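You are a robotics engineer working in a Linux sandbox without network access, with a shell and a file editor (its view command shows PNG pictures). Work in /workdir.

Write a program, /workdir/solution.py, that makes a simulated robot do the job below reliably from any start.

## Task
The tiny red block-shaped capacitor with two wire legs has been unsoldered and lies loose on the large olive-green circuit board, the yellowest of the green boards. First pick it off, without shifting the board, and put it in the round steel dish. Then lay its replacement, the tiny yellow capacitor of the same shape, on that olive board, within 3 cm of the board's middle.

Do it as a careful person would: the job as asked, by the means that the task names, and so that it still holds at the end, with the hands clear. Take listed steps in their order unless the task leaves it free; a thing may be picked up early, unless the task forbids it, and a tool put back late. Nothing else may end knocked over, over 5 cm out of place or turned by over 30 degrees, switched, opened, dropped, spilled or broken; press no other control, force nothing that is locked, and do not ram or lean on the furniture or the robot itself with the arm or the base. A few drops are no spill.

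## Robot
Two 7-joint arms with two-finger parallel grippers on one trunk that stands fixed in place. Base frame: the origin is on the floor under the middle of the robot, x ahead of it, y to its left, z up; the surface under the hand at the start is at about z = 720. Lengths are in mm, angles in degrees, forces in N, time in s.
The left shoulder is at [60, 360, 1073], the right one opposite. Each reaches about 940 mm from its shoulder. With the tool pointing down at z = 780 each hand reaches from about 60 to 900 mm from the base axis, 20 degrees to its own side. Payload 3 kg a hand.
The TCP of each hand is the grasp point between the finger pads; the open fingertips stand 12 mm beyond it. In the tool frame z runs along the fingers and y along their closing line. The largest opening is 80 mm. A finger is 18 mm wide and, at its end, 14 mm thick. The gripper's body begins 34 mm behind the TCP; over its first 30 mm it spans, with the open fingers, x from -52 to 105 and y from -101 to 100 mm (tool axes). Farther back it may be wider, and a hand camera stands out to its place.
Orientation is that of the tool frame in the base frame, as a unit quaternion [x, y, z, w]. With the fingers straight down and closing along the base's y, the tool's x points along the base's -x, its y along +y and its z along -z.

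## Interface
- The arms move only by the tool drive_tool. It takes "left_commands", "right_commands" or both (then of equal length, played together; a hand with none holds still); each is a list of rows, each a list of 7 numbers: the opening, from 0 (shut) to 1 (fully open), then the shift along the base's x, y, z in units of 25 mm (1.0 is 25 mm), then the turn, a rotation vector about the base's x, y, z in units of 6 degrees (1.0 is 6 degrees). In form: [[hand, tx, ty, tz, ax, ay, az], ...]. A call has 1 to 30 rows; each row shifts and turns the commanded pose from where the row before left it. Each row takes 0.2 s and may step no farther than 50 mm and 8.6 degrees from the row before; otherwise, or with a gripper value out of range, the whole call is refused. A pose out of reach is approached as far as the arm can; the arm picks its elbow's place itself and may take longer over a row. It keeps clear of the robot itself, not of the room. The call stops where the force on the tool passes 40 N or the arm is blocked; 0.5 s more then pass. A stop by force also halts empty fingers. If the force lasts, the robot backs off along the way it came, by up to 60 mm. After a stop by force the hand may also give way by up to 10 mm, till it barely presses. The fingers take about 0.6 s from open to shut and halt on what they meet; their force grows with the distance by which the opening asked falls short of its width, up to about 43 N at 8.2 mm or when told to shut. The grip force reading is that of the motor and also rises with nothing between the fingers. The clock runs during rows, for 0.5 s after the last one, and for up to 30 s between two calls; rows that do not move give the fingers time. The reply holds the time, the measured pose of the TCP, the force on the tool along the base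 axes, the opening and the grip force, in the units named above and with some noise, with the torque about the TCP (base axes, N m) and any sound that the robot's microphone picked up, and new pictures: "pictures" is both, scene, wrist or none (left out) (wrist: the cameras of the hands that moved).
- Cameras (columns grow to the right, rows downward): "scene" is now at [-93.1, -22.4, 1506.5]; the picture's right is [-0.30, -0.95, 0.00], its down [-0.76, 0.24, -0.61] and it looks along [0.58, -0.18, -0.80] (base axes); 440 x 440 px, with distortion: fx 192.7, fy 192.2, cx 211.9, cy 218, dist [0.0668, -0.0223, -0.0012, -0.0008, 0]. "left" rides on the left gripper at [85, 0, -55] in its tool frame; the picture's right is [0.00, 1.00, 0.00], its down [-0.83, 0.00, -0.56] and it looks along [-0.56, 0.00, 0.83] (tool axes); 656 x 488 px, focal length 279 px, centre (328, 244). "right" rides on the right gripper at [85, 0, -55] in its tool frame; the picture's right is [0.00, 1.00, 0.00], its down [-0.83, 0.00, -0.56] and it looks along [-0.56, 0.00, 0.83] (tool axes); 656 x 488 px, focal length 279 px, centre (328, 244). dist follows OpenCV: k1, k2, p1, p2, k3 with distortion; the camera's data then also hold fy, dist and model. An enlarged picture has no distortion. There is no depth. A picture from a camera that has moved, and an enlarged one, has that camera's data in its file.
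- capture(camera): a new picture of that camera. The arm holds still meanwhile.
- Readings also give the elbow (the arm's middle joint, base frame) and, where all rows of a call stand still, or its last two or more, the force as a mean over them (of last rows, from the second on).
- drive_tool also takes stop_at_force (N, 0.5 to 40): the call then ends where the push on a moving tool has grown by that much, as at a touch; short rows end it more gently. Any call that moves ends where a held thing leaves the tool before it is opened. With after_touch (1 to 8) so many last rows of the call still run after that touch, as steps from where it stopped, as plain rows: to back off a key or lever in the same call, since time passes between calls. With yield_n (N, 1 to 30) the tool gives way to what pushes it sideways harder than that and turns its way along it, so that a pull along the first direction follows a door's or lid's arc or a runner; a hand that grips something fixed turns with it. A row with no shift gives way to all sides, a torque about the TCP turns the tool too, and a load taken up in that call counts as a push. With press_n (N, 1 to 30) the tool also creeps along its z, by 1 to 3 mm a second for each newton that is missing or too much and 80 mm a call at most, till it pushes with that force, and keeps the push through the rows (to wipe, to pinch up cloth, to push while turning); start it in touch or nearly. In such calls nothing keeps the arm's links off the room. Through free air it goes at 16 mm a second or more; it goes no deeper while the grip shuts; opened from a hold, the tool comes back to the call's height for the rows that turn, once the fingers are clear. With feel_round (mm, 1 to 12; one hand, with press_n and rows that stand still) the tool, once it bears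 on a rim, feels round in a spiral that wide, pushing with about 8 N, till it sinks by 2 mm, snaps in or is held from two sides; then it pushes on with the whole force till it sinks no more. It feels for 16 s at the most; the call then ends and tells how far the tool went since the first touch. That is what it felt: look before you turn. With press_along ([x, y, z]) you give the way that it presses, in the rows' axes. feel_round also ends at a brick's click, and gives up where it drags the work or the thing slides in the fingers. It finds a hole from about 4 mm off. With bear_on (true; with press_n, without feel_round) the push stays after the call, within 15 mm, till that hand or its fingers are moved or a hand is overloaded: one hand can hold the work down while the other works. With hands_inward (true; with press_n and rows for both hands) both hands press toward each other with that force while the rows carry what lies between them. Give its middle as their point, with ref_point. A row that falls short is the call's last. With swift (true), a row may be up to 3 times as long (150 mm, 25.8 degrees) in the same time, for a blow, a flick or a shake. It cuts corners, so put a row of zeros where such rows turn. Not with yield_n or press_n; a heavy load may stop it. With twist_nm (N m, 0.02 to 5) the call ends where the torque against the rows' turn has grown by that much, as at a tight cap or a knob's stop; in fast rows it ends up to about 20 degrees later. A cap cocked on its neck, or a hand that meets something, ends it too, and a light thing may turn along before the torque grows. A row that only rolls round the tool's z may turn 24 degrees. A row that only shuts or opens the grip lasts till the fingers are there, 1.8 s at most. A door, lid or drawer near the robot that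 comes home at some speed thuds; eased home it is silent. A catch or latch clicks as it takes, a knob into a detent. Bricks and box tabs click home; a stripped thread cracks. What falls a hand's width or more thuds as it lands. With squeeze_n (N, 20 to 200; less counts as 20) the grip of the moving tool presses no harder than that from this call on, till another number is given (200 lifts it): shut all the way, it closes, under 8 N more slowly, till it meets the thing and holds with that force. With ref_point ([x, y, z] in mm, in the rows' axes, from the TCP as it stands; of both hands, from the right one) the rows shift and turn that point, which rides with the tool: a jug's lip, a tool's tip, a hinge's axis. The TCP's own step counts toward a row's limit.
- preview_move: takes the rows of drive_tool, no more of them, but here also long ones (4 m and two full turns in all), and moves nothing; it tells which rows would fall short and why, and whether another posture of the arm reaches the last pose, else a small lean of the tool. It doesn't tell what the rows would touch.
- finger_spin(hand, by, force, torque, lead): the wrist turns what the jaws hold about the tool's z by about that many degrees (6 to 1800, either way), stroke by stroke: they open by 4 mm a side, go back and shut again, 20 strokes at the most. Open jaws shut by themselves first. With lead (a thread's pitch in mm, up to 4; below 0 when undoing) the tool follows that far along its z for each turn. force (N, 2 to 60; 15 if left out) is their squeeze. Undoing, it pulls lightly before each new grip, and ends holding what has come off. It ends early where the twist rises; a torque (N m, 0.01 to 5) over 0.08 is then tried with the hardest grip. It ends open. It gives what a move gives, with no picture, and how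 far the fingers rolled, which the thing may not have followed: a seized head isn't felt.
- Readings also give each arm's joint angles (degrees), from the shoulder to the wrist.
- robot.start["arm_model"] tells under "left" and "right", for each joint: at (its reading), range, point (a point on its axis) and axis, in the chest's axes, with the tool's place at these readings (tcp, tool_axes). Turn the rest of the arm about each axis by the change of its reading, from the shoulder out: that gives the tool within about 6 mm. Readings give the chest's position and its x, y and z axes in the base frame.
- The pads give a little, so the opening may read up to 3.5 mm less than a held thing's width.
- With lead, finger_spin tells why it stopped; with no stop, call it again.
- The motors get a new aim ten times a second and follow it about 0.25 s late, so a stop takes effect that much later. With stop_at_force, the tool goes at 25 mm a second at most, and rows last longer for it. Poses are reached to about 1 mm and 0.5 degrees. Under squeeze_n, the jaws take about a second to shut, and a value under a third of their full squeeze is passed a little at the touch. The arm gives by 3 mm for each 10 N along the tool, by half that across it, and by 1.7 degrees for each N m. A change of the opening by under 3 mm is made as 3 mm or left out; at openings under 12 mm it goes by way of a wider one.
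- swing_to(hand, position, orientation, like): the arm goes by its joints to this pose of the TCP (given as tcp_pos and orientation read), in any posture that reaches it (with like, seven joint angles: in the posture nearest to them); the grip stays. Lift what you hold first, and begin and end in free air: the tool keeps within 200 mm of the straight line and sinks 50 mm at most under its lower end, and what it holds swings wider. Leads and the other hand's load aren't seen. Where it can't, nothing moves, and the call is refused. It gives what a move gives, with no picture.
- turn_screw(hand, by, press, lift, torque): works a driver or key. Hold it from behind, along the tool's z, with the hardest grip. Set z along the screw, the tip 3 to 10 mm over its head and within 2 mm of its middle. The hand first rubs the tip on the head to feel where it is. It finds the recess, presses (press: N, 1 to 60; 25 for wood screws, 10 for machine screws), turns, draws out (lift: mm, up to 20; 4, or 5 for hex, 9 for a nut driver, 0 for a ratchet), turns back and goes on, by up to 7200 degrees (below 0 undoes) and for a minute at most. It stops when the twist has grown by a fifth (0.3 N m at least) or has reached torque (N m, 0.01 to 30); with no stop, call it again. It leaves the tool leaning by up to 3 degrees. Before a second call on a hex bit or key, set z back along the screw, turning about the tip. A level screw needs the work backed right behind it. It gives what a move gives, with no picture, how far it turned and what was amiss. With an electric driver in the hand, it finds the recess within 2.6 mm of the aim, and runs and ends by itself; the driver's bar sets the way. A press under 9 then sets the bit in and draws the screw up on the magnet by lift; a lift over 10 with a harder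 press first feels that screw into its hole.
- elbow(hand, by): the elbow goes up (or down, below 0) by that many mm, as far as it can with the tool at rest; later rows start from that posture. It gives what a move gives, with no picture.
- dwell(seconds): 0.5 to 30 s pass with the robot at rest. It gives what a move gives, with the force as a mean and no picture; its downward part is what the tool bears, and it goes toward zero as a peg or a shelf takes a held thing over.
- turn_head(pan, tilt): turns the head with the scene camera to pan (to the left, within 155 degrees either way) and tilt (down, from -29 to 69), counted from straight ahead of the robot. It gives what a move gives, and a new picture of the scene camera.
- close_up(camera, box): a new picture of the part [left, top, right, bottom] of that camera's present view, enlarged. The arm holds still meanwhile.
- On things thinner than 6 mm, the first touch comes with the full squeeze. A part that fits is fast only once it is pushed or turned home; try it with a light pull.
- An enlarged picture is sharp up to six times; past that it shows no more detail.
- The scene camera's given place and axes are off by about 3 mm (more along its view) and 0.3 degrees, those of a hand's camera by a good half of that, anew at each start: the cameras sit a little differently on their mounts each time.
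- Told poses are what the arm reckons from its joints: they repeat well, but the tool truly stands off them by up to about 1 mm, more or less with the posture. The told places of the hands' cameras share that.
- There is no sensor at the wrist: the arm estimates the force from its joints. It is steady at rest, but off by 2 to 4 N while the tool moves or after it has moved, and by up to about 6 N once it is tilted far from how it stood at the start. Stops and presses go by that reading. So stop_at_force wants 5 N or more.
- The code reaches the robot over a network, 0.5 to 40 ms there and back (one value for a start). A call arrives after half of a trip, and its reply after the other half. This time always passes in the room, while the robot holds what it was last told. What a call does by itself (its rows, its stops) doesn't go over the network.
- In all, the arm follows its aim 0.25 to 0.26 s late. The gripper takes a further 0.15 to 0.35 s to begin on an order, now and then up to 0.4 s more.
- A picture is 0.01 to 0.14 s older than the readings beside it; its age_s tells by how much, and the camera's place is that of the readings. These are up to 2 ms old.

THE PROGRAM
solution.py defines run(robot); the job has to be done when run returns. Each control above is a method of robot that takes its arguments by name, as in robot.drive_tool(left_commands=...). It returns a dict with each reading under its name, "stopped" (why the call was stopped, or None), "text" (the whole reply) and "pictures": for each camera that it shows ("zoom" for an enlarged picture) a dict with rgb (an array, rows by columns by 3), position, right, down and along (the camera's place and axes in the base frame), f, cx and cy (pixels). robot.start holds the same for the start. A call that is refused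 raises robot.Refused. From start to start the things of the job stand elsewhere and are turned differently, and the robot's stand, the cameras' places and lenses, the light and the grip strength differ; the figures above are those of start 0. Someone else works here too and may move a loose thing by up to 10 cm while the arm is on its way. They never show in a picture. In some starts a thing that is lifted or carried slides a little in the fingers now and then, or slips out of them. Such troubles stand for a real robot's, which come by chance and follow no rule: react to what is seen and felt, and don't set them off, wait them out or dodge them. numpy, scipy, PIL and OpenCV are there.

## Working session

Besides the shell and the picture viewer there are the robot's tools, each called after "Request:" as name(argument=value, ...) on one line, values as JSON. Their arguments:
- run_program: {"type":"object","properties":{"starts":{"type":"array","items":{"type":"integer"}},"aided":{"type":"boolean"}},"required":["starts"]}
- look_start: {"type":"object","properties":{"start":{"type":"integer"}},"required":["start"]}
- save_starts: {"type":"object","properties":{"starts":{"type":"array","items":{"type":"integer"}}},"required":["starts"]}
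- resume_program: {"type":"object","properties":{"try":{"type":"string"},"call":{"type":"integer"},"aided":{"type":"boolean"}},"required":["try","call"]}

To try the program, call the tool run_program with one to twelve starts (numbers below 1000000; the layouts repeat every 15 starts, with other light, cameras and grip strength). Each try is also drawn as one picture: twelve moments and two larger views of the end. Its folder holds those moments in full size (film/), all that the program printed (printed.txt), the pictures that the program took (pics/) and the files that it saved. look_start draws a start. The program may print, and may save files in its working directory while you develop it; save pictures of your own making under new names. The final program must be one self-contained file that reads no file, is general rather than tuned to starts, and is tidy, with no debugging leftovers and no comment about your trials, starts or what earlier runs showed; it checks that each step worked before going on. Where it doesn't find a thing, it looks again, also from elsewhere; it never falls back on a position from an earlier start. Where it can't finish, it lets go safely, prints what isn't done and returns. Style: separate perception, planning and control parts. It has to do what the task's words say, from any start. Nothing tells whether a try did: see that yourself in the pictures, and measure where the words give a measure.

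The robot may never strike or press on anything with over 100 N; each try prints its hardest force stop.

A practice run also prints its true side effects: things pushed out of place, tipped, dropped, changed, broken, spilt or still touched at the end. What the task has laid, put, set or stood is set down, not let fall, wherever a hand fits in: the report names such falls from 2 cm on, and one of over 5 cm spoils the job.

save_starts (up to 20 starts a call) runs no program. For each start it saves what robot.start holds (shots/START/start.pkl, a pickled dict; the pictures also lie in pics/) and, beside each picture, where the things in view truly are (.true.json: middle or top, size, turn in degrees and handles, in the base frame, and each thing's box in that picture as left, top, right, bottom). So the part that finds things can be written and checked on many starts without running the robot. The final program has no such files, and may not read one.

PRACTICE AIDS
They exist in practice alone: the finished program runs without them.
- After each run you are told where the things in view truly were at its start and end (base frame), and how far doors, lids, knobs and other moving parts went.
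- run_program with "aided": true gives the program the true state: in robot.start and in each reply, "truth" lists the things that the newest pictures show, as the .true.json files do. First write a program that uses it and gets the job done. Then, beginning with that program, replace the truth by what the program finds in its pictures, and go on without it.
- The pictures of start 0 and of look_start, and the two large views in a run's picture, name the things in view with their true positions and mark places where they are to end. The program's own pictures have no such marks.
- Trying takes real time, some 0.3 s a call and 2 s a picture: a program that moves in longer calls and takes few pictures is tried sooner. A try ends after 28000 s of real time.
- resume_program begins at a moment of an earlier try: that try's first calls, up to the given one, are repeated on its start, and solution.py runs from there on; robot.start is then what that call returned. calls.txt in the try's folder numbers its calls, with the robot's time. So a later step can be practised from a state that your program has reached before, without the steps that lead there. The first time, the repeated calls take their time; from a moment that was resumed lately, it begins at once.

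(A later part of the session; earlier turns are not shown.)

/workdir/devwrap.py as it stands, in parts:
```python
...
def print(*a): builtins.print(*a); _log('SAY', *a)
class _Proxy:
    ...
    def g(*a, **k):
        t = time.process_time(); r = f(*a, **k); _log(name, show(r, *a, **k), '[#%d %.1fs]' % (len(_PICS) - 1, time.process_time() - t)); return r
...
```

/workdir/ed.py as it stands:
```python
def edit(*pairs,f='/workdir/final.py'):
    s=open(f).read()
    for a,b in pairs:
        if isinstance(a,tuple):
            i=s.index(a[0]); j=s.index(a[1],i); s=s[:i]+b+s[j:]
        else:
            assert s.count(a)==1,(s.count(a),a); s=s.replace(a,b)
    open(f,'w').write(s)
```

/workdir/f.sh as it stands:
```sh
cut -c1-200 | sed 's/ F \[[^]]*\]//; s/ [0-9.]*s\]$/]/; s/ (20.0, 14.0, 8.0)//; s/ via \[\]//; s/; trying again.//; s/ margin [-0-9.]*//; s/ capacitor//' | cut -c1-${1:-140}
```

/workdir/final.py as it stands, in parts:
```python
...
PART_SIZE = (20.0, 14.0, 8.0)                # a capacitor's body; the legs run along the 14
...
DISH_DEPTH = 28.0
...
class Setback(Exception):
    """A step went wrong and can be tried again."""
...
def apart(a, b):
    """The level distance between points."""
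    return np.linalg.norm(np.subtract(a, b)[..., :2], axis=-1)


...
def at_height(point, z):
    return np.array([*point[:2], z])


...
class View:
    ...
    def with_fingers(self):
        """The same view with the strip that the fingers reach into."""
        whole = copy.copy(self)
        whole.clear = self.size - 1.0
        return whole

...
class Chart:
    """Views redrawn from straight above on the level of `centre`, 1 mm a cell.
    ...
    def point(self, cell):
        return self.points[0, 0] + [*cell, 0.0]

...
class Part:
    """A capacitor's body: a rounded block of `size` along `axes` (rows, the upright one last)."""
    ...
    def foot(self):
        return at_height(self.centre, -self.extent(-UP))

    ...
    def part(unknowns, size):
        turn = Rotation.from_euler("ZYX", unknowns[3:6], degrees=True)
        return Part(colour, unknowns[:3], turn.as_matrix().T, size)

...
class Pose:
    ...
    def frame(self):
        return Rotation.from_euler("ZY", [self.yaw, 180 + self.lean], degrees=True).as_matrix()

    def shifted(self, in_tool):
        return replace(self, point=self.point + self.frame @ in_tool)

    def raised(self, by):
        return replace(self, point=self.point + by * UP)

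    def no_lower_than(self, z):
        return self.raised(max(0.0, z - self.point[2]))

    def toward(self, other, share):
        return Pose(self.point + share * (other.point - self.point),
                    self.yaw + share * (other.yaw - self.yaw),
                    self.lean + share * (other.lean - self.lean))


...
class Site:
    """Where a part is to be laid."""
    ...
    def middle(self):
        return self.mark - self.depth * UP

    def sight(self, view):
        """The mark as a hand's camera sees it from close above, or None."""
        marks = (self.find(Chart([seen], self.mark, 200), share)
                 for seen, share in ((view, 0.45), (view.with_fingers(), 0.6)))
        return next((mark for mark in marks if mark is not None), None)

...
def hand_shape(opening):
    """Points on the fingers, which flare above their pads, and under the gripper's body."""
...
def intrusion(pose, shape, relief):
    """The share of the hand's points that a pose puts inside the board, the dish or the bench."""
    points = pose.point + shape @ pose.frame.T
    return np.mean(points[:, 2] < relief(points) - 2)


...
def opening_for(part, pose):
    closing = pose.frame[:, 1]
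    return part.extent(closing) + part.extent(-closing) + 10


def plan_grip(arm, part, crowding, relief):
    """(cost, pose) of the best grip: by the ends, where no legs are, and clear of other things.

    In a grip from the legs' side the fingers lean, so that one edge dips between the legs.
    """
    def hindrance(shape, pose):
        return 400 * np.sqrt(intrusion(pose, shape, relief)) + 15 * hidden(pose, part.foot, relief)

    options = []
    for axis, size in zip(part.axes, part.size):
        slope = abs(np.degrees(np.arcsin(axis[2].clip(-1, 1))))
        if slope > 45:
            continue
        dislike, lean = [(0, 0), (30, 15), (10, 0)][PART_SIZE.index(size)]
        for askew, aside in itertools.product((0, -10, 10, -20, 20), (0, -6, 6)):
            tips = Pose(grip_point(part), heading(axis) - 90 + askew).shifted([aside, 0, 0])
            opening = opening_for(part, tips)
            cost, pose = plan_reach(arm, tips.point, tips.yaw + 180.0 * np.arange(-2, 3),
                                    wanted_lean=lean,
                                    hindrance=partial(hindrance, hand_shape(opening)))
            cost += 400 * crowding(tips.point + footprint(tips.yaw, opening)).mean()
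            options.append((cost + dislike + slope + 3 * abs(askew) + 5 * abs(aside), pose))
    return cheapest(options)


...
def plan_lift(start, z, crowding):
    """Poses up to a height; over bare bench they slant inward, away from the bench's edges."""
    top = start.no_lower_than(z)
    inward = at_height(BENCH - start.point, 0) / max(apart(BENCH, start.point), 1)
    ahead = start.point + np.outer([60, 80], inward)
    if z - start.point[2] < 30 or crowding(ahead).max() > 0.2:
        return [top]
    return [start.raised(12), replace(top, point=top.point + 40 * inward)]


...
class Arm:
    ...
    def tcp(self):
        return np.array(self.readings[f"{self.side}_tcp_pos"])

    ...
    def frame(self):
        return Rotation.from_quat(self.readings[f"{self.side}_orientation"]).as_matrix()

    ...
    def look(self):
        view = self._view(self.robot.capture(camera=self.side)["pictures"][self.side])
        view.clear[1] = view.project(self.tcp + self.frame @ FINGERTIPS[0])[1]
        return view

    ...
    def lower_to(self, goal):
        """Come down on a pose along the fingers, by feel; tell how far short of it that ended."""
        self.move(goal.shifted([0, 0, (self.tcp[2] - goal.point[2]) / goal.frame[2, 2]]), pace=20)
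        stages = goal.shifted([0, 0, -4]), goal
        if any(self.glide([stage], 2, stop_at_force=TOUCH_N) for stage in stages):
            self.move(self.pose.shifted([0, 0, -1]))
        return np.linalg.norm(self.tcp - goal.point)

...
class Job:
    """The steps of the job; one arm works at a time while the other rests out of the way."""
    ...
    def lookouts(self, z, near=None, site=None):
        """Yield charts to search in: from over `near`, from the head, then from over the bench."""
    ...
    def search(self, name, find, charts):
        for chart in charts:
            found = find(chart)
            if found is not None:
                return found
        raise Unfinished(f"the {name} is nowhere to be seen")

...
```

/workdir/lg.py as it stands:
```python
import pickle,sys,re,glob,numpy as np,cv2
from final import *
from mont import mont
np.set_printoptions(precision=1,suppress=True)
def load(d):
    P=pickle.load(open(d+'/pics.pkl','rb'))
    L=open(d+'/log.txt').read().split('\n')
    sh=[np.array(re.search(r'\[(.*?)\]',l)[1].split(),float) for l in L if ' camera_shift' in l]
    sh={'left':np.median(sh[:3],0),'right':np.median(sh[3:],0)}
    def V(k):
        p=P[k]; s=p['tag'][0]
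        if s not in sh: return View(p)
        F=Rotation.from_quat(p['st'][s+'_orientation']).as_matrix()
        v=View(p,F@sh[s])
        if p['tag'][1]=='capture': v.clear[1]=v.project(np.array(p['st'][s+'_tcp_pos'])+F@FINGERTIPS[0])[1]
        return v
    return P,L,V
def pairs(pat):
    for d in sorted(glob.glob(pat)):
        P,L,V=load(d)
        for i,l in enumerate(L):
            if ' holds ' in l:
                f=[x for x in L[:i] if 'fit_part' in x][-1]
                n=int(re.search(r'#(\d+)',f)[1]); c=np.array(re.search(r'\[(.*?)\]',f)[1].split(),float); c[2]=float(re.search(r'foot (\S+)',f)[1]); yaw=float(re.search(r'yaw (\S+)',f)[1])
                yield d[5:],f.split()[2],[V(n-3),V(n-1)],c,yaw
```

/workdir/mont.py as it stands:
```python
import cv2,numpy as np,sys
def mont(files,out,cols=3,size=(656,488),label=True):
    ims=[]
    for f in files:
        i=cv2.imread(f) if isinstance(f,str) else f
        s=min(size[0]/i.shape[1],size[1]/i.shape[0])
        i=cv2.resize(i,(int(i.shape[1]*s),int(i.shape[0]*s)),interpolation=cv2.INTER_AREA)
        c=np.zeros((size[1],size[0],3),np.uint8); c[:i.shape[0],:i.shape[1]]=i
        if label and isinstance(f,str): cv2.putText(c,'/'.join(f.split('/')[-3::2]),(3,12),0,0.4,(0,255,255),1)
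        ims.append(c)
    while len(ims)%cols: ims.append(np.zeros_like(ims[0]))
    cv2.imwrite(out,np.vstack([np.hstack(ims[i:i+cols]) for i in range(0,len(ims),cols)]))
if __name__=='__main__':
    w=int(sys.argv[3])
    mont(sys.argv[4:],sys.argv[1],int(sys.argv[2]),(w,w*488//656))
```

Request:
run_program(starts=[5,7,3,8], aided=true)

```text
start 5: the program ran to its end; ended at 180 s after 141 calls; force stops 0; side effects: none; picture: runs/014_start5/film.png
truly, at the start (base frame, mm): red film capacitor middle [763.0, -5.0, 759.0], turned -90.0 degrees; steel parts dish middle [386.0, -320.0, 741.0], turned -174.0 degrees; new yellow film capacitor middle [582.0, 104.0, 724.0], turned 68.0 degrees; olive power supply board middle [803.0, -9.0, 738.0], turned -101.0 degrees; black remote control middle [578.0, -375.0, 729.0], turned -8.0 degrees; long screwdriver middle [851.0, 74.0, 730.0], turned -35.0 degrees; blackened glass fuse middle [377.0, -331.0, 737.0], turned -144.0 degrees; black iron plug middle [684.0, -386.0, 743.0], turned -90.0 degrees; cut-off white plug middle [606.0, -255.0, 727.0], turned -118.0 degrees; red strip switch middle [677.0, -428.0, 751.0], turned to -12.0 degrees (shut -12.0, open 12.0); small grey capacitor middle [775.0, 35.0, 759.0], turned -121.0 degrees; red handle housing middle [568.0, -3.0, 730.0], turned -89.0 degrees; cream wire offcut middle [608.0, -15.0, 733.0]; cut jack lead middle [637.0, -2.0, 722.0], turned -90.0 degrees; tiny blue sensor board middle [635.0, -26.0, 724.0], turned -40.0 degrees; small clear cup middle [738.0, -257.0, 730.0], turned -48.0 degrees
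truly, at the end (base frame, mm): red film capacitor middle [382.0, -299.0, 738.0], turned -81.0 degrees; steel parts dish middle [386.0, -320.0, 741.0], turned -174.0 degrees; new yellow film capacitor middle [811.0, -5.0, 759.0], turned -146.0 degrees; olive power supply board middle [803.0, -9.0, 738.0], turned -101.0 degrees; blackened glass fuse middle [377.0, -331.0, 737.0], turned -144.0 degrees; small flux brush middle [556.0, -731.0, 724.0], turned -88.0 degrees; flux tin lid middle [610.0, -730.0, 739.0], turned -90.0 degrees; black remote control middle [578.0, -375.0, 729.0], turned -8.0 degrees; tin of flux paste middle [610.0, -730.0, 730.0], turned -90.0 degrees; red strip switch middle [677.0, -428.0, 751.0], turned to -12.0 degrees (shut -12.0, open 12.0); black iron plug middle [684.0, -386.0, 743.0], turned -90.0 degrees
truly, parts that move: red strip switch turns from -12 (shut) to 12 (open) degrees: -12 at the start, -12 to -12 on the way, -12 at the end
The yellow capacitor: it slipped out of the fingers; trying again.
Done: the red capacitor lies in the dish, the yellow one on the board's middle.

start 7: the program ran to its end; ended at 176 s after 133 calls; force stops 0; side effects: none; picture: runs/014_start7/film.png
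truly, at the start (base frame, mm): red film capacitor middle [763.0, 95.0, 759.0], turned -90.0 degrees; steel parts dish middle [370.0, -221.0, 741.0], turned 16.0 degrees; new yellow film capacitor middle [478.0, 155.0, 724.0], turned -29.0 degrees; olive power supply board middle [803.0, 91.0, 738.0], turned -101.0 degrees; blackened glass fuse middle [377.0, -209.0, 737.0], turned 46.0 degrees; cut-off white plug middle [606.0, -155.0, 727.0], turned -118.0 degrees; black remote control middle [578.0, -275.0, 729.0], turned -8.0 degrees; red handle housing middle [568.0, 97.0, 730.0], turned -89.0 degrees; black iron plug middle [684.0, -286.0, 743.0], turned -90.0 degrees; cream wire offcut middle [608.0, 85.0, 733.0]; red strip switch middle [677.0, -328.0, 751.0], turned to -12.0 degrees (shut -12.0, open 12.0); tiny blue sensor board middle [635.0, 74.0, 724.0], turned -40.0 degrees; small clear cup middle [738.0, -157.0, 730.0], turned -48.0 degrees; slate capacitor middle [704.0, 3.0, 744.0], turned 132.0 degrees; long screwdriver middle [851.0, 174.0, 730.0], turned -35.0 degrees; long brown button board middle [774.0, -211.0, 726.0], turned -87.0 degrees
truly, at the end (base frame, mm): red film capacitor middle [368.0, -204.0, 738.0], turned -60.0 degrees; steel parts dish middle [383.0, -233.0, 741.0], turned 10.0 degrees; new yellow film capacitor middle [798.0, 91.0, 759.0], turned -20.0 degrees; olive power supply board middle [803.0, 91.0, 738.0], turned -101.0 degrees; small flux brush middle [556.0, -631.0, 724.0], turned -88.0 degrees; flux tin lid middle [610.0, -630.0, 739.0], turned -90.0 degrees; tin of flux paste middle [610.0, -630.0, 730.0], turned -90.0 degrees; block battery middle [650.0, -740.0, 744.0], turned -80.0 degrees; blue solder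 sucker middle [575.0, -784.0, 730.0], turned -90.0 degrees; solder sucker release button middle [575.0, -842.0, 743.0], slid to -0.0 (shut 0.0, open 3.0); black remote control middle [578.0, -275.0, 729.0], turned -8.0 degrees; blackened glass fuse middle [391.0, -226.0, 737.0], turned 39.0 degrees; red strip switch middle [677.0, -328.0, 751.0], turned to -12.0 degrees (shut -12.0, open 12.0)
truly, parts that move: red strip switch turns from -12 (shut) to 12 (open) degrees: -12 at the start, -12 to -12 on the way, -12 at the end; solder sucker release button slides from 0 (shut) to 3 (open) mm: -0 at the start, -0 to -0 on the way, -0 at the end
The red capacitor: set down for practice at [ 321.  -163.   722.5]; trying again.
Done: the red capacitor lies in the dish, the yellow one on the board's middle.

start 3: the program ran to its end; ended at 499 s after 373 calls; force stops 0; side effects: film cap was dropped, not set down; red film capacitor was let fall 8 cm into its place; picture: runs/014_start3/film.png
truly, at the start (base frame, mm): red film capacitor middle [763.0, -5.0, 759.0], turned -90.0 degrees; steel parts dish middle [421.0, -152.0, 741.0], turned -103.0 degrees; new yellow film capacitor middle [306.0, 184.0, 724.0], turned 76.0 degrees; olive power supply board middle [803.0, -9.0, 738.0], turned -101.0 degrees; cut-off white plug middle [606.0, -255.0, 727.0], turned -118.0 degrees; black iron plug middle [684.0, -386.0, 743.0], turned -90.0 degrees; small clear cup middle [738.0, -257.0, 730.0], turned -48.0 degrees; slate capacitor middle [704.0, -97.0, 744.0], turned 132.0 degrees; black remote control middle [578.0, -375.0, 729.0], turned -8.0 degrees; red strip switch middle [677.0, -428.0, 751.0], turned to -12.0 degrees (shut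 -12.0, open 12.0); fat black capacitor middle [773.0, -123.0, 747.0], turned 87.0 degrees; red speaker wire middle [774.0, -303.0, 723.0]; long brown button board middle [774.0, -311.0, 726.0], turned -87.0 degrees; black cable offcut middle [799.0, -265.0, 728.0]; amplifier board middle [811.0, -374.0, 767.0], turned -99.0 degrees; bent shield plate middle [809.0, -281.0, 731.0], turned -90.0 degrees
truly, at the end (base frame, mm): red film capacitor middle [491.0, -119.0, 724.0], turned 73.0 degrees; steel parts dish middle [424.0, -148.0, 741.0], turned -109.0 degrees; new yellow film capacitor middle [306.0, 184.0, 724.0], turned 76.0 degrees; olive power supply board middle [803.0, -9.0, 738.0], turned -101.0 degrees; small flux brush middle [556.0, -731.0, 724.0], turned -88.0 degrees; flux tin lid middle [610.0, -730.0, 739.0], turned -90.0 degrees; black remote control middle [578.0, -375.0, 729.0], turned -8.0 degrees; tin of flux paste middle [610.0, -730.0, 730.0], turned -90.0 degrees; red strip switch middle [677.0, -428.0, 751.0], turned to -12.0 degrees (shut -12.0, open 12.0); black iron plug middle [684.0, -386.0, 743.0], turned -90.0 degrees
truly, parts that move: red strip switch turns from -12 (shut) to 12 (open) degrees: -12 at the start, -12 to -12 on the way, -12 at the end
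The red capacitor: it slipped out of the fingers; trying again.
The red capacitor: the fingers met something on the way down; trying again.
The red capacitor: the fingers met something on the way down; trying again.
The red capacitor: the fingers met something on the way down; trying again.
The red capacitor: the fingers met something on the way down; trying again.
The red capacitor: the fingers met something on the way down; trying again.
The red capacitor: the fingers met something on the way down; trying again.
The red capacitor: the fingers met something on the way down; trying again.
Not done: the red capacitor into the dish and the yellow capacitor onto the board (the red capacitor is nowhere to be seen).

start 8: the program ran to its end; ended at 127 s after 111 calls; force stops 0; side effects: none; picture: runs/014_start8/film.png
truly, at the start (base frame, mm): red film capacitor middle [713.0, -5.0, 759.0], turned -90.0 degrees; steel parts dish middle [370.0, -108.0, 741.0], turned -12.0 degrees; new yellow film capacitor middle [372.0, 188.0, 724.0], turned -105.0 degrees; olive power supply board middle [753.0, -9.0, 738.0], turned -101.0 degrees; cut-off white plug middle [556.0, -255.0, 727.0], turned -118.0 degrees; small clear cup middle [688.0, -257.0, 730.0], turned -48.0 degrees; black iron plug middle [634.0, -385.0, 743.0], turned -90.0 degrees; slate capacitor middle [654.0, -97.0, 744.0], turned 132.0 degrees; black remote control middle [528.0, -375.0, 729.0], turned -8.0 degrees; red speaker wire middle [724.0, -303.0, 723.0]; red strip switch middle [627.0, -427.0, 751.0], turned to -12.0 degrees (shut -12.0, open 12.0); fat black capacitor middle [723.0, -123.0, 747.0], turned 87.0 degrees; long brown button board middle [724.0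, -311.0, 726.0], turned -87.0 degrees; black cable offcut middle [749.0, -265.0, 728.0]; amplifier board middle [761.0, -374.0, 767.0], turned -99.0 degrees; bent shield plate middle [759.0, -281.0, 731.0], turned -90.0 degrees
truly, at the end (base frame, mm): steel parts dish middle [370.0, -108.0, 741.0], turned -12.0 degrees; new yellow film capacitor middle [749.0, -7.0, 759.0], turned -42.0 degrees; olive power supply board middle [753.0, -9.0, 738.0], turned -101.0 degrees; small flux brush middle [506.0, -730.0, 724.0], turned -88.0 degrees; flux tin lid middle [560.0, -730.0, 739.0], turned -90.0 degrees; black remote control middle [528.0, -375.0, 729.0], turned -8.0 degrees; red strip switch middle [627.0, -427.0, 751.0], turned to -12.0 degrees (shut -12.0, open 12.0); tin of flux paste middle [560.0, -730.0, 730.0], turned -90.0 degrees; black iron plug middle [634.0, -385.0, 743.0], turned -90.0 degrees; block battery middle [600.0, -840.0, 744.0], turned -80.0 degrees; soldering iron rest middle [730.0, -650.0, 753.0], turned -90.0 degrees; cut-off white plug middle [556.0, -255.0, 727.0], turned -118.0 degrees
truly, parts that move: red strip switch turns from -12 (shut) to 12 (open) degrees: -12 at the start, -12 to -12 on the way, -12 at the end
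Done: the red capacitor lies in the dish, the yellow one on the board's middle.
```

```bash
cd /workdir && grep -E 'SAY|plan_grip|fit_part|lower_to|find_dish|set_open' runs/014_start3/log.txt | sh f.sh 120 | sed -n 10,62p; echo; grep -E 'SAY|plan_grip|fit_part|lower_to|find_dish|set_open' runs/014_start7/log.txt | sh f.sh 120 | sed -n 10,24p
```

```text
61.3 set_opening 0 -> 19.5 [#21]
66.8 set_opening 16 -> 16.1 [#21]
66.8 SAY The red: it slipped out of the fingers
72.4 fit_part red [ 492.1 -114.7  723.4] yaw 164 tilt 4 foot 718.8 res 0.16 ERR [-0.1  0.4 -0.6] [#26]
72.4 find_dish [ 422.1 -151.7  762. ] [#26]
72.4 plan_grip left 195 [ 492.  -114.8  733.6] -106 9 [#26]
72.4 plan_grip right 196 [ 492.1 -114.6  733.6] 74 9 [#26]
81.1 lower_to 42.6 [#26]
81.1 SAY The red: the fingers met something on the way down
89.2 fit_part red [ 492.7 -114.9  724.8] yaw 163 tilt 0 foot 720.8 res 0.03 ERR [0.6 0.3 0.8] [#31]
89.2 find_dish [ 421.7 -150.9  762. ] [#31]
89.2 plan_grip left 162 [ 492.5 -114.8  736.2] -197 15 [#31]
89.2 plan_grip right 162 [ 492.5 -114.8  736.2] 163 15 [#31]
94.2 fit_part red [ 492.5 -114.8  724.8] yaw 163 tilt 1 foot 720.7 res 0.04 ERR [0.3 0.4 0.8] [#35]
98.5 lower_to 37.6 [#35]
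98.5 SAY The red: the fingers met something on the way down
107.8 fit_part red [ 492.7 -114.9  725.2] yaw 163 tilt 0 foot 721.1 res 0.04 ERR [0.6 0.3 1.2] [#40]
107.8 find_dish [ 421.7 -149.9  762. ] [#40]
107.8 plan_grip left 194 [ 492.7 -115.   735.9] -107 9 [#40]
107.8 plan_grip right 197 [ 490.3 -119.6  737.4] 63 27 [#40]
116.2 lower_to 40.7 [#40]
116.2 SAY The red: the fingers met something on the way down
122.5 fit_part red [ 492.6 -115.1  724.4] yaw 163 tilt 0 foot 720.4 res 0.04 ERR [0.5 0.1 0.4] [#45]
122.5 find_dish [ 421.6 -150.1  762. ] [#45]
122.5 plan_grip left 222 [ 492.9 -115.2  736.1] -17 18 [#45]
122.5 plan_grip right 222 [ 492.9 -115.2  736.1] -17 18 [#45]
131.3 lower_to 39.9 [#45]
131.3 SAY The red: the fingers met something on the way down
145.6 fit_part red [ 492.8 -116.   724.2] yaw 163 tilt 1 foot 720.1 res 0.08 ERR [ 0.6 -0.9  0.2] [#50]
145.6 find_dish [ 421.8 -152.   762. ] [#50]
145.6 plan_grip left 230 [ 492.7 -116.1  734.9] -107 9 [#50]
145.6 plan_grip right 281 [ 492.6 -116.   735.5] 163 15 [#50]
154.3 fit_part red [ 492.4 -116.1  725.7] yaw -17 tilt 1 foot 721.5 res 0.06 ERR [ 0.2 -0.9  1.7] [#54]
158.1 lower_to 39.5 [#54]
158.1 SAY The red: the fingers met something on the way down
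167.6 fit_part red [ 493.  -115.8  724.8] yaw -17 tilt 0 foot 720.8 res 0.05 ERR [ 0.8 -0.7  0.8] [#59]
167.6 find_dish [ 422.  -151.8  762. ] [#59]
167.6 plan_grip left 277 [ 492.8 -115.8  736.2] -197 15 [#59]
167.6 plan_grip right 276 [ 492.8 -115.8  736.2] 163 15 [#59]
179.9 fit_part red [ 492.1 -116.1  724.8] yaw -17 tilt 0 foot 720.8 res 0.12 ERR [-0.1 -0.9  0.8] [#63]
185.1 lower_to 27.4 [#63]
185.1 SAY The red: the fingers met something on the way down
197.8 fit_part red None near [ 494.  -116.3  724.8] res 1.70 [#68]
212.8 fit_part red None near [ 497.8 -116.7  724.8] res 0.44 [#73]
225.2 fit_part red None near [767.9 134.7 724.8] res 0.53 [#82]
233.9 fit_part red None near [ 688.6 -419.9  724.8] res 0.35 [#86]
245.9 fit_part red None near [ 580.4 -301.1  724.8] res 0.16 [#92]
259.9 fit_part red None near [695.  188.  724.8] res 0.33 [#97]
265.5 fit_part red None near [763.5 127.5 724.8] res 0.57 [#101]
279.1 fit_part red None near [ 677.1 -416.5  724.8] res 0.32 [#106]
294.8 fit_part red None near [683.1 194.6 724.8] res 0.66 [#111]
315.7 fit_part red [ 493.  -113.7  727.7] yaw 159 tilt 37 foot 720.1 (20.0, 8.0, 14.0) res 0.54 ERR [0.9 1.5 3.7] [#117]
315.7 find_dish [ 423.  -147.7  762. ] [#117]

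55.5 set_opening 0 -> 19.6 [#21]
70.6 lower_to 4.8 [#21]
72.0 set_opening 27 -> 27.3 [#21]
72.0 SAY The red: set down for practice at [ 321.  -163.   722.5]
82.8 fit_part red [ 327.4 -162.5  724.2] yaw 14 tilt 1 foot 720.1 res 0.06 ERR [-0.7 -0.3  0.2] [#26]
82.8 find_dish [ 371.4 -221.5  762. ] [#26]
82.8 plan_grip left 91 [ 324.8 -156.9  735.2] -246 12 [#26]
82.8 plan_grip right 88 [ 324.8 -156.9  735.2] 114 12 [#26]
99.3 lower_to 0.6 [#26]
100.6 set_opening 0 -> 20.3 [#26]
108.4 find_dish [ 383. -233.  762.] [#27]
110.4 find_dish [ 382. -233.  762.] [#28]
117.8 lower_to 2.7 [#29]
119.6 set_opening 27 -> 27.3 [#29]
125.9 fit_part red [ 369.4 -207.   739.1] yaw 31 tilt 1 foot 735.0 res 0.04 ERR [-0.6  0.4  1.1] [#34]
```

```bash
cd /workdir && python - <<'E'
from ed import edit
edit(
('''    def toward(self, other, share):''','''    def backed_to(self, z):
        """The pose drawn back along the fingers, till it is no lower than `z`."""
        return self.shifted([0, 0, max(0.0, z - self.point[2]) / self.frame[2, 2]])

    def toward(self, other, share):'''),
('''    top = start.no_lower_than(z)
''','''    top = start.backed_to(z)
'''),
('''    return [start.raised(12), replace''','''    return [start.backed_to(start.point[2] + 12), replace'''),
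('''goal.shifted([0, 0, (self.tcp[2] - goal.point[2]) / goal.frame[2, 2]])''','''goal.backed_to(self.tcp[2])'''),
('''400 * np.sqrt(intrusion''','''900 * np.sqrt(intrusion'''),
('''itertools.product((0, -10, 10, -20, 20), (0, -6, 6))''','''itertools.product(range(-40, 41, 10), (0, -6, 6))'''),
)
E
cat > t32.py <<'E'
from lg import *
import time
class A(Arm):
    def __init__(s,side): s.side=side; s.failures=[]
job=Job.__new__(Job); job.board=None
job.dish=Site("dish", find_dish, np.array([422,-152,762.]), DISH_DEPTH, 28, 60, 15, False, sharp_things, dish_relief)
for r in (72,76,79,85,92,100):
  out=[]
  for yaw in (-17,5,28,90,118):
    c=job.dish.mark+[r*np.cos(.49),r*np.sin(.49),-38]
    p=Part('red',c,Rotation.from_euler('Z',yaw,degrees=True).as_matrix().T,PART_SIZE)
    t=time.time(); cost,g=plan_grip(A('right'),p,lambda x:np.zeros(len(x)),job.relief)
    out.append('%4.0f y%4.0f l%2d n%d'%(cost,g.yaw,g.lean,round(intrusion(g,hand_shape(opening_for(p,g)),job.relief)*144)))
  print(r,' | '.join(out),round(time.time()-t,1))
E
python t32.py; grep -n "" runs/014_start3/calls.txt | sed -n 48,60p | cut -c1-120
```

```text
72  198 y  63 l33 n3 |  192 y  -5 l33 n1 |  220 y 118 l 0 n8 |  132 y  -0 l33 n1 |  222 y  58 l33 n1 0.9
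76  170 y  33 l 9 n0 |  146 y  25 l15 n0 |   86 y  28 l15 n0 |  114 y  20 l12 n0 |   47 y  28 l 6 n0 0.9
79  144 y  43 l 9 n0 |  120 y  15 l15 n0 |   90 y  28 l15 n0 |   88 y  10 l12 n0 |   30 y  28 l15 n0 0.9
85  112 y  53 l 6 n0 |   90 y  15 l15 n0 |   60 y  28 l15 n0 |   58 y  10 l12 n0 |    5 y 208 l 0 n0 0.8
92   82 y  53 l 6 n0 |   61 y   5 l15 n0 |   50 y 208 l15 n0 |   28 y  -0 l12 n0 |    5 y 208 l 0 n0 0.7
100   25 y  73 l24 n0 |   55 y   5 l15 n0 |   50 y 208 l15 n0 |    5 y 180 l 0 n0 |    5 y 208 l 0 n0 0.8
48:48 61.3 s drive_tool
49:49 62.8 s drive_tool
50:50 65.5 s drive_tool
51:51 66.8 s drive_tool
52:52 68.9 s drive_tool
53:53 68.9 s capture
54:54 71.0 s drive_tool
55:55 71.0 s capture
56:56 71.0 s close_up
57:57 72.4 s drive_tool
58:58 72.4 s capture
59:59 72.4 s close_up
60:60 76.7 s drive_tool
```

```bash
cd /workdir && cat final.py devwrap.py > solution.py; grep -n " 72.0 s" runs/014_start7/calls.txt
```

```text
53:53 72.0 s drive_tool
```

Request:
resume_program(try="014_start3", call=51, aided=true)

```text
start 3: the program ran to its end; ended at 325 s after 197 calls; force stops 0; side effects: none; picture: runs/015_start3/film.png
truly, at the start (base frame, mm): red film capacitor middle [763.0, -5.0, 759.0], turned -90.0 degrees; steel parts dish middle [421.0, -152.0, 741.0], turned -103.0 degrees; new yellow film capacitor middle [306.0, 184.0, 724.0], turned 76.0 degrees; olive power supply board middle [803.0, -9.0, 738.0], turned -101.0 degrees; cut-off white plug middle [606.0, -255.0, 727.0], turned -118.0 degrees; black iron plug middle [684.0, -386.0, 743.0], turned -90.0 degrees; small clear cup middle [738.0, -257.0, 730.0], turned -48.0 degrees; slate capacitor middle [704.0, -97.0, 744.0], turned 132.0 degrees; black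 remote control middle [578.0, -375.0, 729.0], turned -8.0 degrees; red strip switch middle [677.0, -428.0, 751.0], turned to -12.0 degrees (shut -12.0, open 12.0); fat black capacitor middle [773.0, -123.0, 747.0], turned 87.0 degrees; red speaker wire middle [774.0, -303.0, 723.0]; long brown button board middle [774.0, -311.0, 726.0], turned -87.0 degrees; black cable offcut middle [799.0, -265.0, 728.0]; amplifier board middle [811.0, -374.0, 767.0], turned -99.0 degrees; bent shield plate middle [809.0, -281.0, 731.0], turned -90.0 degrees
truly, at the end (base frame, mm): steel parts dish middle [421.0, -152.0, 741.0], turned -103.0 degrees; new yellow film capacitor middle [820.0, -13.0, 759.0], turned 161.0 degrees; olive power supply board middle [803.0, -9.0, 738.0], turned -101.0 degrees; small flux brush middle [556.0, -731.0, 724.0], turned -88.0 degrees; flux tin lid middle [610.0, -730.0, 739.0], turned -90.0 degrees; black remote control middle [578.0, -375.0, 729.0], turned -8.0 degrees; tin of flux paste middle [610.0, -730.0, 730.0], turned -90.0 degrees; red strip switch middle [677.0, -428.0, 751.0], turned to -12.0 degrees (shut -12.0, open 12.0); black iron plug middle [684.0, -386.0, 743.0], turned -90.0 degrees
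truly, parts that move: red strip switch turns from -12 (shut) to 12 (open) degrees: -12 at the start, -12 to -12 on the way, -12 at the end
The red capacitor: the fingers met something on the way down; trying again.
Done: the red capacitor lies in the dish, the yellow one on the board's middle.
```

```bash
cd /workdir && grep -E 'SAY|plan_grip|plan_rel|fit_part|lower_to|find_dish|set_open|check_load|fit_board' runs/015_start3/log.txt | sh f.sh 120 | sed -n 5,62p
```

```text
95.9 fit_board [803.2 -10.  755.5] [#12]
106.1 fit_part red None near [753.8 130.8 760.5] res 0.56 [#17]
119.0 fit_part red None near [884.  -80.4 760.5] res 1.75 [#21]
133.2 fit_part red None near [762.8 142.6 760.5] res 0.44 [#26]
138.8 fit_part red None near [679.3 185.  760.5] res 0.37 [#30]
150.4 fit_part red None near [684.  177.4 760.5] res 0.57 [#39]
159.1 fit_part red None near [755.4 133.3 760.5] res 0.45 [#43]
175.2 fit_part red None near [762.9 123.5 760.5] res 0.49 [#50]
179.1 fit_part red None near [760.7 141.4 760.5] res 0.67 [#54]
191.3 fit_part red None near [ 674.3 -427.6  760.5] res 0.28 [#59]
200.9 fit_part red [ 492.5 -113.1  730.4] yaw -26 tilt 28 foot 722.7 res 0.58 ERR [0.3 2.1 6.4] [#64]
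200.9 find_dish [ 420.5 -153.1  762. ] [#64]
200.9 plan_grip left 153 [ 496.8 -108.9  737.4] -136 0 [#64]
200.9 plan_grip right 158 [ 490.  -118.2  739.8] 64 21 [#64]
213.1 lower_to 38.7 [#64]
213.1 SAY The red: the fingers met something on the way down
221.9 fit_part red [ 492.4 -114.7  724. ] yaw 163 tilt 2 foot 719.7 res 0.08 ERR [ 0.3  0.5 -0. ] [#69]
221.9 find_dish [ 422.4 -151.7  762. ] [#69]
221.9 plan_grip left 207 [ 498.5 -113.3  735.2] 13 15 [#69]
221.9 plan_grip right 206 [ 498.5 -113.3  735.2] 13 15 [#69]
237.8 lower_to 0.4 [#69]
239.3 set_opening 0 -> 15.8 [#69]
243.0 find_dish [ 420. -152.  762.] [#70]
243.9 check_load [ 3.1  0.2 12.6] [#71]
243.9 plan_release right 45 [ 405.3 -161.1  756. ] 30 0 [#71]
251.7 lower_to 0.8 [#71]
252.8 set_opening 24 -> 23.8 [#71]
259.0 fit_part red [ 401.6 -161.6  738.6] yaw 46 tilt 2 foot 734.3 res 0.06 ERR [ 0.5 -0.3  0.6] [#76]
259.0 find_dish [ 421.6 -151.6  762. ] [#76]
271.9 fit_part yellow [306.9 188.7 723.6] yaw -15 tilt 1 foot 719.6 res 0.05 ERR [-0.1  0.9 -0.4] [#85]
271.9 fit_board None [#85]
271.9 plan_grip left 40 [306.8 188.7 734.3] -105 9 [#85]
271.9 plan_grip right 19 [306.9 188.7 733.1] 75 0 [#85]
278.5 fit_part yellow [306.5 188.1 724.8] yaw -15 tilt 1 foot 720.6 res 0.08 ERR [-0.5  0.2  0.8] [#89]
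286.0 lower_to 0.5 [#89]
287.5 set_opening 0 -> 19.6 [#89]
294.8 fit_board [804.5  -8.1 755.5] [#90]
295.8 check_load [ 0.2 -0.4 11. ] [#91]
295.8 plan_release right 67 [807.5 -10.  777.1] 160 21 [#91]
300.4 lower_to 0.5 [#91]
301.8 set_opening 27 -> 27.3 [#91]
319.1 fit_part yellow [815.9 -13.  760.6] yaw 71 tilt 1 foot 756.5 res 0.10 ERR [-0.3 -1.3  1.6] [#96]
319.1 fit_board [803.3  -9.2 755.5] [#96]
319.1 SAY Done: the red lies in the dish, the yellow one on the board's middle.
```

Request:
resume_program(try="014_start7", call=53, aided=true)

```text
start 7: the program ran to its end; ended at 239 s after 130 calls; force stops 0; side effects: none; picture: runs/016_start7/film.png
truly, at the start (base frame, mm): red film capacitor middle [763.0, 95.0, 759.0], turned -90.0 degrees; steel parts dish middle [370.0, -221.0, 741.0], turned 16.0 degrees; new yellow film capacitor middle [478.0, 155.0, 724.0], turned -29.0 degrees; olive power supply board middle [803.0, 91.0, 738.0], turned -101.0 degrees; blackened glass fuse middle [377.0, -209.0, 737.0], turned 46.0 degrees; cut-off white plug middle [606.0, -155.0, 727.0], turned -118.0 degrees; black remote control middle [578.0, -275.0, 729.0], turned -8.0 degrees; red handle housing middle [568.0, 97.0, 730.0], turned -89.0 degrees; black iron plug middle [684.0, -286.0, 743.0], turned -90.0 degrees; cream wire offcut middle [608.0, 85.0, 733.0]; red strip switch middle [677.0, -328.0, 751.0], turned to -12.0 degrees (shut -12.0, open 12.0); tiny blue sensor board middle [635.0, 74.0, 724.0], turned -40.0 degrees; small clear cup middle [738.0, -157.0, 730.0], turned -48.0 degrees; slate capacitor middle [704.0, 3.0, 744.0], turned 132.0 degrees; long screwdriver middle [851.0, 174.0, 730.0], turned -35.0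 degrees; long brown button board middle [774.0, -211.0, 726.0], turned -87.0 degrees
truly, at the end (base frame, mm): red film capacitor middle [329.0, -166.0, 724.0], turned 104.0 degrees; steel parts dish middle [371.0, -223.0, 741.0], turned 15.0 degrees; new yellow film capacitor middle [478.0, 155.0, 724.0], turned -29.0 degrees; olive power supply board middle [803.0, 91.0, 738.0], turned -101.0 degrees; small flux brush middle [556.0, -631.0, 724.0], turned -88.0 degrees; flux tin lid middle [610.0, -630.0, 739.0], turned -90.0 degrees; tin of flux paste middle [610.0, -630.0, 730.0], turned -90.0 degrees; block battery middle [650.0, -740.0, 744.0], turned -80.0 degrees; blue solder sucker middle [575.0, -784.0, 730.0], turned -90.0 degrees; solder sucker release button middle [575.0, -842.0, 743.0], slid to -0.0 (shut 0.0, open 3.0); black remote control middle [578.0, -275.0, 729.0], turned -8.0 degrees; red strip switch middle [677.0, -328.0, 751.0], turned to -12.0 degrees (shut -12.0, open 12.0)
truly, parts that move: red strip switch turns from -12 (shut) to 12 (open) degrees: -12 at the start, -12 to -12 on the way, -12 at the end; solder sucker release button slides from 0 (shut) to 3 (open) mm: -0 at the start, -0 to -0 on the way, -0 at the end
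Not done: the red capacitor into the dish and the yellow capacitor onto the board (the red capacitor is nowhere to be seen).
```

```bash
cd /workdir && grep -E 'SAY|plan_grip|fit_part|find_spots' runs/016_start7/log.txt | sh f.sh 150 | awk 'length>0' | sed 's/\.0//g' | tail -42
```

```text
114.6 find_spots [[755, 218]] [#13]
116.8 find_spots [[751, 232], [682, 280]] [#14]
118.3 fit_part red None near [751.4 232.2 758.8] res 0.61 [#17]
121.1 find_spots [[754, 218]] [#18]
125.1 find_spots [[761, 243], [691, 290]] [#19]
126.6 fit_part red None near [761.5 242.6 758.8] res 0.49 [#22]
132.2 find_spots [[668, 274], [740, 220], [658, -328], [310, -159]] [#27]
136.9 find_spots [[677, 284], [744, 234]] [#28]
138.5 fit_part red None near [676.7 283.7 758.8] res 0.35 [#31]
144.1 find_spots [[756, 236], [687, 284]] [#32]
145.8 fit_part red None near [756.  235.8 758.8] res 0.59 [#35]
150.8 find_spots [] [#36]
154.5 find_spots [[553, -205]] [#37]
156.9 find_spots [] [#38]
158.4 fit_part red None near [ 552.8 -205.5  758.8] res 0.15 [#41]
162.1 find_spots [[880, 25], [752, 228]] [#42]
167.5 find_spots [] [#43]
169.2 fit_part red None near [880.2  25.5 758.8] res 2.18 [#46]
179.6 find_spots [[765, 235], [693, 285]] [#47]
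181.2 fit_part red None near [764.6 235.4 758.8] res 0.41 [#50]
189.7 find_spots [[755, -210], [677, -329]] [#51]
191.4 find_spots [[755, -205], [680, -324]] [#52]
192.9 fit_part red None near [ 755.4 -205.3  758.8] res 1.78 [#55]
195.8 find_spots [[674, -330], [578, -222], [741, -219]] [#56]
197.5 fit_part red None near [ 674.5 -329.5  758.8] res 0.48 [#59]
201.1 find_spots [] [#60]
203.8 find_spots [[561, -207]] [#61]
206.4 find_spots [[572, -214], [670, -323]] [#62]
207.9 fit_part red None near [ 571.8 -214.4  758.8] res 0.17 [#65]
210.9 find_spots [[745, 207]] [#66]
222.4 find_spots [[769, 236], [696, 286]] [#67]
223.9 fit_part red None near [769.2 235.8 758.8] res 0.40 [#70]
234.9 find_spots [] [#71]
234.9 SAY Not done: the red into the dish and the yellow capacitor onto the board (the red capacitor is nowhere to be seen).
```

```bash
cd /workdir && python - <<'E'
from ed import edit
edit(
('''self.doubted[colour])[:2]:''','''self.doubted[colour])[:4]:'''),
('''else apart(spot, near)
''','''else min(apart(spot, near), 200)
'''),
)
E
cat final.py devwrap.py > solution.py; grep -h "fit_part.*None" runs/0*/log.txt | awk '{for(i=1;i<=NF;i++) if($i=="res") print $3,$(i+1), $(i+3)}' | awk '$2<0.75' | sort -k3 -n | awk '{printf "%s:%s/%s ", substr($1,1,1),$2,$3}'
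```

```text
r:0.15/-4.18 r:0.16/-4.14 r:0.17/-4.08 r:0.17/-3.96 r:0.15/-3.86 r:0.15/-3.84 r:0.44/1.80 r:0.72/1.85 r:0.66/2.73 r:0.57/2.81 r:0.56/2.87 r:0.58/2.88 r:0.35/3.62 r:0.36/3.63 r:0.34/3.66 r:0.48/4.00 r:0.42/4.02 r:0.33/4.04 r:0.37/4.04 r:0.33/4.06 r:0.33/4.07 r:0.42/4.08 r:0.32/4.13 r:0.25/4.16 r:0.38/4.21 r:0.32/4.26 r:0.35/4.32 r:0.28/4.51 r:0.67/4.64 r:0.61/4.98 r:0.61/4.99 r:0.59/5.03 r:0.56/5.05 r:0.57/5.09 r:0.58/5.10 r:0.59/5.10 r:0.40/5.11 r:0.55/5.14 r:0.55/5.22 r:0.57/5.23 r:0.61/5.23 r:0.59/5.24 r:0.52/5.25 r:0.62/5.27 r:0.60/5.32 r:0.54/5.41 r:0.53/5.44 r:0.49/5.45 r:0.41/5.52 r:0.44/5.56 r:0.50/5.56 r:0.51/5.58 r:0.52/5.61 r:0.45/5.62 r:0.52/5.65 r:0.51/5.66 r:0.48/5.68 r:0.49/5.68 r:0.45/5.76 r:0.49/5.78 r:0.55/6.20 r:0.68/7.58 r:0.63/7.78 r:0.45/10.72 r:0.50/10.91 r:0.52/11.52 r:0.45/11.57 
```

Request:
resume_program(try="014_start7", call=53, aided=true)

```text
start 7: the program ran to its end; ended at 380 s after 216 calls; force stops 0; side effects: none; picture: runs/017_start7/film.png
truly, at the start (base frame, mm): red film capacitor middle [763.0, 95.0, 759.0], turned -90.0 degrees; steel parts dish middle [370.0, -221.0, 741.0], turned 16.0 degrees; new yellow film capacitor middle [478.0, 155.0, 724.0], turned -29.0 degrees; olive power supply board middle [803.0, 91.0, 738.0], turned -101.0 degrees; blackened glass fuse middle [377.0, -209.0, 737.0], turned 46.0 degrees; cut-off white plug middle [606.0, -155.0, 727.0], turned -118.0 degrees; black remote control middle [578.0, -275.0, 729.0], turned -8.0 degrees; red handle housing middle [568.0, 97.0, 730.0], turned -89.0 degrees; black iron plug middle [684.0, -286.0, 743.0], turned -90.0 degrees; cream wire offcut middle [608.0, 85.0, 733.0]; red strip switch middle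 [677.0, -328.0, 751.0], turned to -12.0 degrees (shut -12.0, open 12.0); tiny blue sensor board middle [635.0, 74.0, 724.0], turned -40.0 degrees; small clear cup middle [738.0, -157.0, 730.0], turned -48.0 degrees; slate capacitor middle [704.0, 3.0, 744.0], turned 132.0 degrees; long screwdriver middle [851.0, 174.0, 730.0], turned -35.0 degrees; long brown button board middle [774.0, -211.0, 726.0], turned -87.0 degrees
truly, at the end (base frame, mm): red film capacitor middle [329.0, -166.0, 724.0], turned 104.0 degrees; steel parts dish middle [370.0, -223.0, 741.0], turned 13.0 degrees; new yellow film capacitor middle [478.0, 155.0, 724.0], turned -29.0 degrees; olive power supply board middle [803.0, 91.0, 738.0], turned -101.0 degrees; small flux brush middle [556.0, -631.0, 724.0], turned -88.0 degrees; flux tin lid middle [610.0, -630.0, 739.0], turned -90.0 degrees; tin of flux paste middle [610.0, -630.0, 730.0], turned -90.0 degrees; block battery middle [650.0, -740.0, 744.0], turned -80.0 degrees; blue solder sucker middle [575.0, -784.0, 730.0], turned -90.0 degrees; solder sucker release button middle [575.0, -842.0, 743.0], slid to -0.0 (shut 0.0, open 3.0); black remote control middle [578.0, -275.0, 729.0], turned -8.0 degrees; red strip switch middle [677.0, -328.0, 751.0], turned to -12.0 degrees (shut -12.0, open 12.0)
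truly, parts that move: red strip switch turns from -12 (shut) to 12 (open) degrees: -12 at the start, -12 to -12 on the way, -12 at the end; solder sucker release button slides from 0 (shut) to 3 (open) mm: -0 at the start, -0 to -0 on the way, -0 at the end
The red capacitor: the fingers met something on the way down; trying again.
The red capacitor: the fingers met something on the way down; trying again.
The red capacitor: the fingers met something on the way down; trying again.
The red capacitor: the fingers met something on the way down; trying again.
The red capacitor: the fingers met something on the way down; trying again.
The red capacitor: the fingers met something on the way down; trying again.
The red capacitor: the fingers met something on the way down; trying again.
The red capacitor: the fingers met something on the way down; trying again.
The red capacitor: the fingers met something on the way down; trying again.
Not done: the red capacitor into the dish and the yellow capacitor onto the board (9 attempts did not bring the red capacitor to its place).
```

```bash
cd /workdir && grep -E 'plan_grip|fit_part red \[|lower_to|find_dish' runs/017_start7/log.txt | sh f.sh 110 | head -32; grep -A16 'plan_grip right 88' runs/014_start7/log.txt | sed 's/ j \[.*//' | cut -c1-150
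```

```text
97.5 find_dish [ 373. -228.  762.] [#10]
144.4 fit_part red [ 327.2 -162.1  725.6] yaw 14 tilt 0 foot 721.6 res 0.10 ERR [-0.8  0.   1.6] [#35]
144.4 find_dish [ 371.2 -221.1  762. ] [#35]
144.4 plan_grip left 84 [ 324.8 -156.6  735.5] -246 3 [#35]
144.4 plan_grip right 62 [ 325.7 -156.1  736.7] 104 12 [#35]
160.3 lower_to 37.1 [#35]
173.9 fit_part red [ 327.7 -162.8  724.3] yaw 14 tilt 1 foot 720.1 res 0.34 ERR [-0.3 -0.7  0.3] [#40]
173.9 find_dish [ 370.7 -222.8  762. ] [#40]
173.9 plan_grip left 176 [ 324.3 -157.9  733.6] -56 0 [#40]
173.9 plan_grip right 182 [ 324.3 -157.9  733.6] -56 0 [#40]
181.4 fit_part red [ 327.6 -162.2  724.5] yaw 13 tilt 2 foot 720.3 res 0.05 ERR [-0.4 -0.1  0.5] [#44]
185.1 lower_to 41.6 [#44]
193.8 fit_part red [ 327.3 -162.7  725. ] yaw 15 tilt 3 foot 720.7 res 0.50 ERR [-0.7 -0.6  1. ] [#49]
193.8 find_dish [ 371.3 -222.7  762. ] [#49]
193.8 plan_grip left 238 [ 324.7 -157.3  734.6] -245 3 [#49]
193.8 plan_grip right 220 [ 325.7 -156.8  735.8] 105 12 [#49]
210.0 lower_to 38.7 [#49]
227.4 fit_part red [ 327.4 -162.7  725.1] yaw 16 tilt 3 foot 720.7 res 0.47 ERR [-0.6 -0.6  1.1] [#55]
227.4 find_dish [ 370.4 -223.7  762. ] [#55]
227.4 plan_grip left 292 [ 323.9 -157.9  734.2] -54 0 [#55]
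227.4 plan_grip right 289 [ 325.7 -156.8  735.8] 106 12 [#55]
244.9 lower_to 38.3 [#55]
263.5 fit_part red [ 327.1 -162.9  725.4] yaw 16 tilt 2 foot 721.2 res 0.53 ERR [-0.9 -0.8  1.4] [#61]
263.5 find_dish [ 370.1 -223.9  762. ] [#61]
263.5 plan_grip left 324 [ 332.2 -161.5  737.4] -164 27 [#61]
263.5 plan_grip right 325 [ 327.3 -162.9  736.6] 16 15 [#61]
276.8 lower_to 45.1 [#61]
292.4 fit_part red [ 327.5 -163.   724.4] yaw -167 tilt 1 foot 720.4 res 0.06 ERR [-0.6 -0.8  0.4] [#66]
292.4 find_dish [ 370.5 -223.   762. ] [#66]
292.4 plan_grip left 317 [ 324.2 -157.9  733.9] -57 0 [#66]
292.4 plan_grip right 324 [ 324.2 -157.9  733.9] -57 0 [#66]
303.0 fit_part red [ 328.  -162.   724.4] yaw -166 tilt 1 foot 720.3 res 0.03 ERR [-0.   0.1  0.4] [#70]
82.8 plan_grip right 88 [ 324.8 -156.9  735.2] 114 12 [#26 0.5s]
90.9 glide left [ 321.  -148.3  830. ] -246 12 via [] err [ 1.3 -0.8  0.5] w 31.1 F [0.4, 1.0, 2.1]
92.0 glide left [ 321.  -148.3  779.3] -246 12 via [] err [-0.8  0.7 -0.1] w 31.1 F [-0.2, 0.5, 1.1]
93.0 glide left [ 321.  -148.3  779.2] -246 12 via [] err [ 0.2 -0.5  0.2] w 31.1 F [0.2, 0.6, 2.1]
97.9 glide left [ 324.5 -156.1  739.1] -246 12 via [] err [0.9 1.4 0.5] w 31.1 F [0.4, 1.3, 3.7]
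99.3 glide left [ 324.8 -156.9  735.2] -246 12 via [] err [ 0.6 -0.1 -0.2] w 31.1 F [0.9, 0.0, 0.7]
99.3 lower_to 0.6 [#26 0.0s]
100.6 set_opening 0 -> 20.3 [#26 0.0s]
100.6 grip [ 3.4  0.5 11.9] [#26 0.0s]
102.2 glide left [ 325.5 -156.9  788.8] -246 12 via [] err [-1.2 -0.3  0.4] w 19.6 F [-2.5, 1.4, -2.4]
102.2 plan_route  [#26 0.0s]
108.4 glide left [ 379.2 -242.5  788.8] -62 0 via [] err [ 0.4 -0.5 -0.1] w 19.6 F [-0.4, 1.6, -0.1]
108.4 find_dish [ 383. -233.  762.] [#27 0.0s]
109.4 glide left [ 379.6 -243.   788.8] -62 0 via [] err [-0.2 -0.1 -0.1] w 19.6 F [-0.4, 1.5, 0.0]
109.4 plan_route  [#27 0.0s]
110.4 glide left [ 391.4 -249.4  788.8] -61 0 via [] err [ 0.2 -0.6  0. ] w 19.6 F [1.3, 1.8, 0.5]
110.4 find_dish [ 382. -233.  762.] [#28 0.0s]
```

```bash
cd /workdir && python - <<'E'
from ed import edit
edit(
(('    def sight(self, view):','def dish_relief'),'''    def sight(self, views, near, share):
        """Renew the mark from views round a point; tell whether they show `share` of the site."""
        mark = self.find(Chart(views, at_height(near, self.mark[2]), 200), share)
        if mark is not None:
            self.mark = mark
        return mark is not None

    def holds(self, part):
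        return (apart(part.centre, self.mark) < self.tolerance
                and self.middle[2] - 6 < part.foot[2] < self.mark[2] + 4
                and (part.flat or not self.wants_flat))


'''),
(('            view = arm.look()\n            expected','        raise Setback(f"the {site.name} is not'),'''            view, expected = arm.look(), site.mark
            if not (site.sight([view], expected, 0.45)
                    or site.sight([view.with_fingers()], expected, 0.6)):
                site.mark = self.search(site.name, site.find, self.lookouts(expected[2], expected))
            elif apart(site.mark, expected) < 10:
                return view
'''),
('if site.holds(part, views):','if site.sight(views, part.centre, 0.85) and site.holds(part):'),
)
E
cat final.py devwrap.py > solution.py; python -c "import solution"
```

```text
(no output)
```

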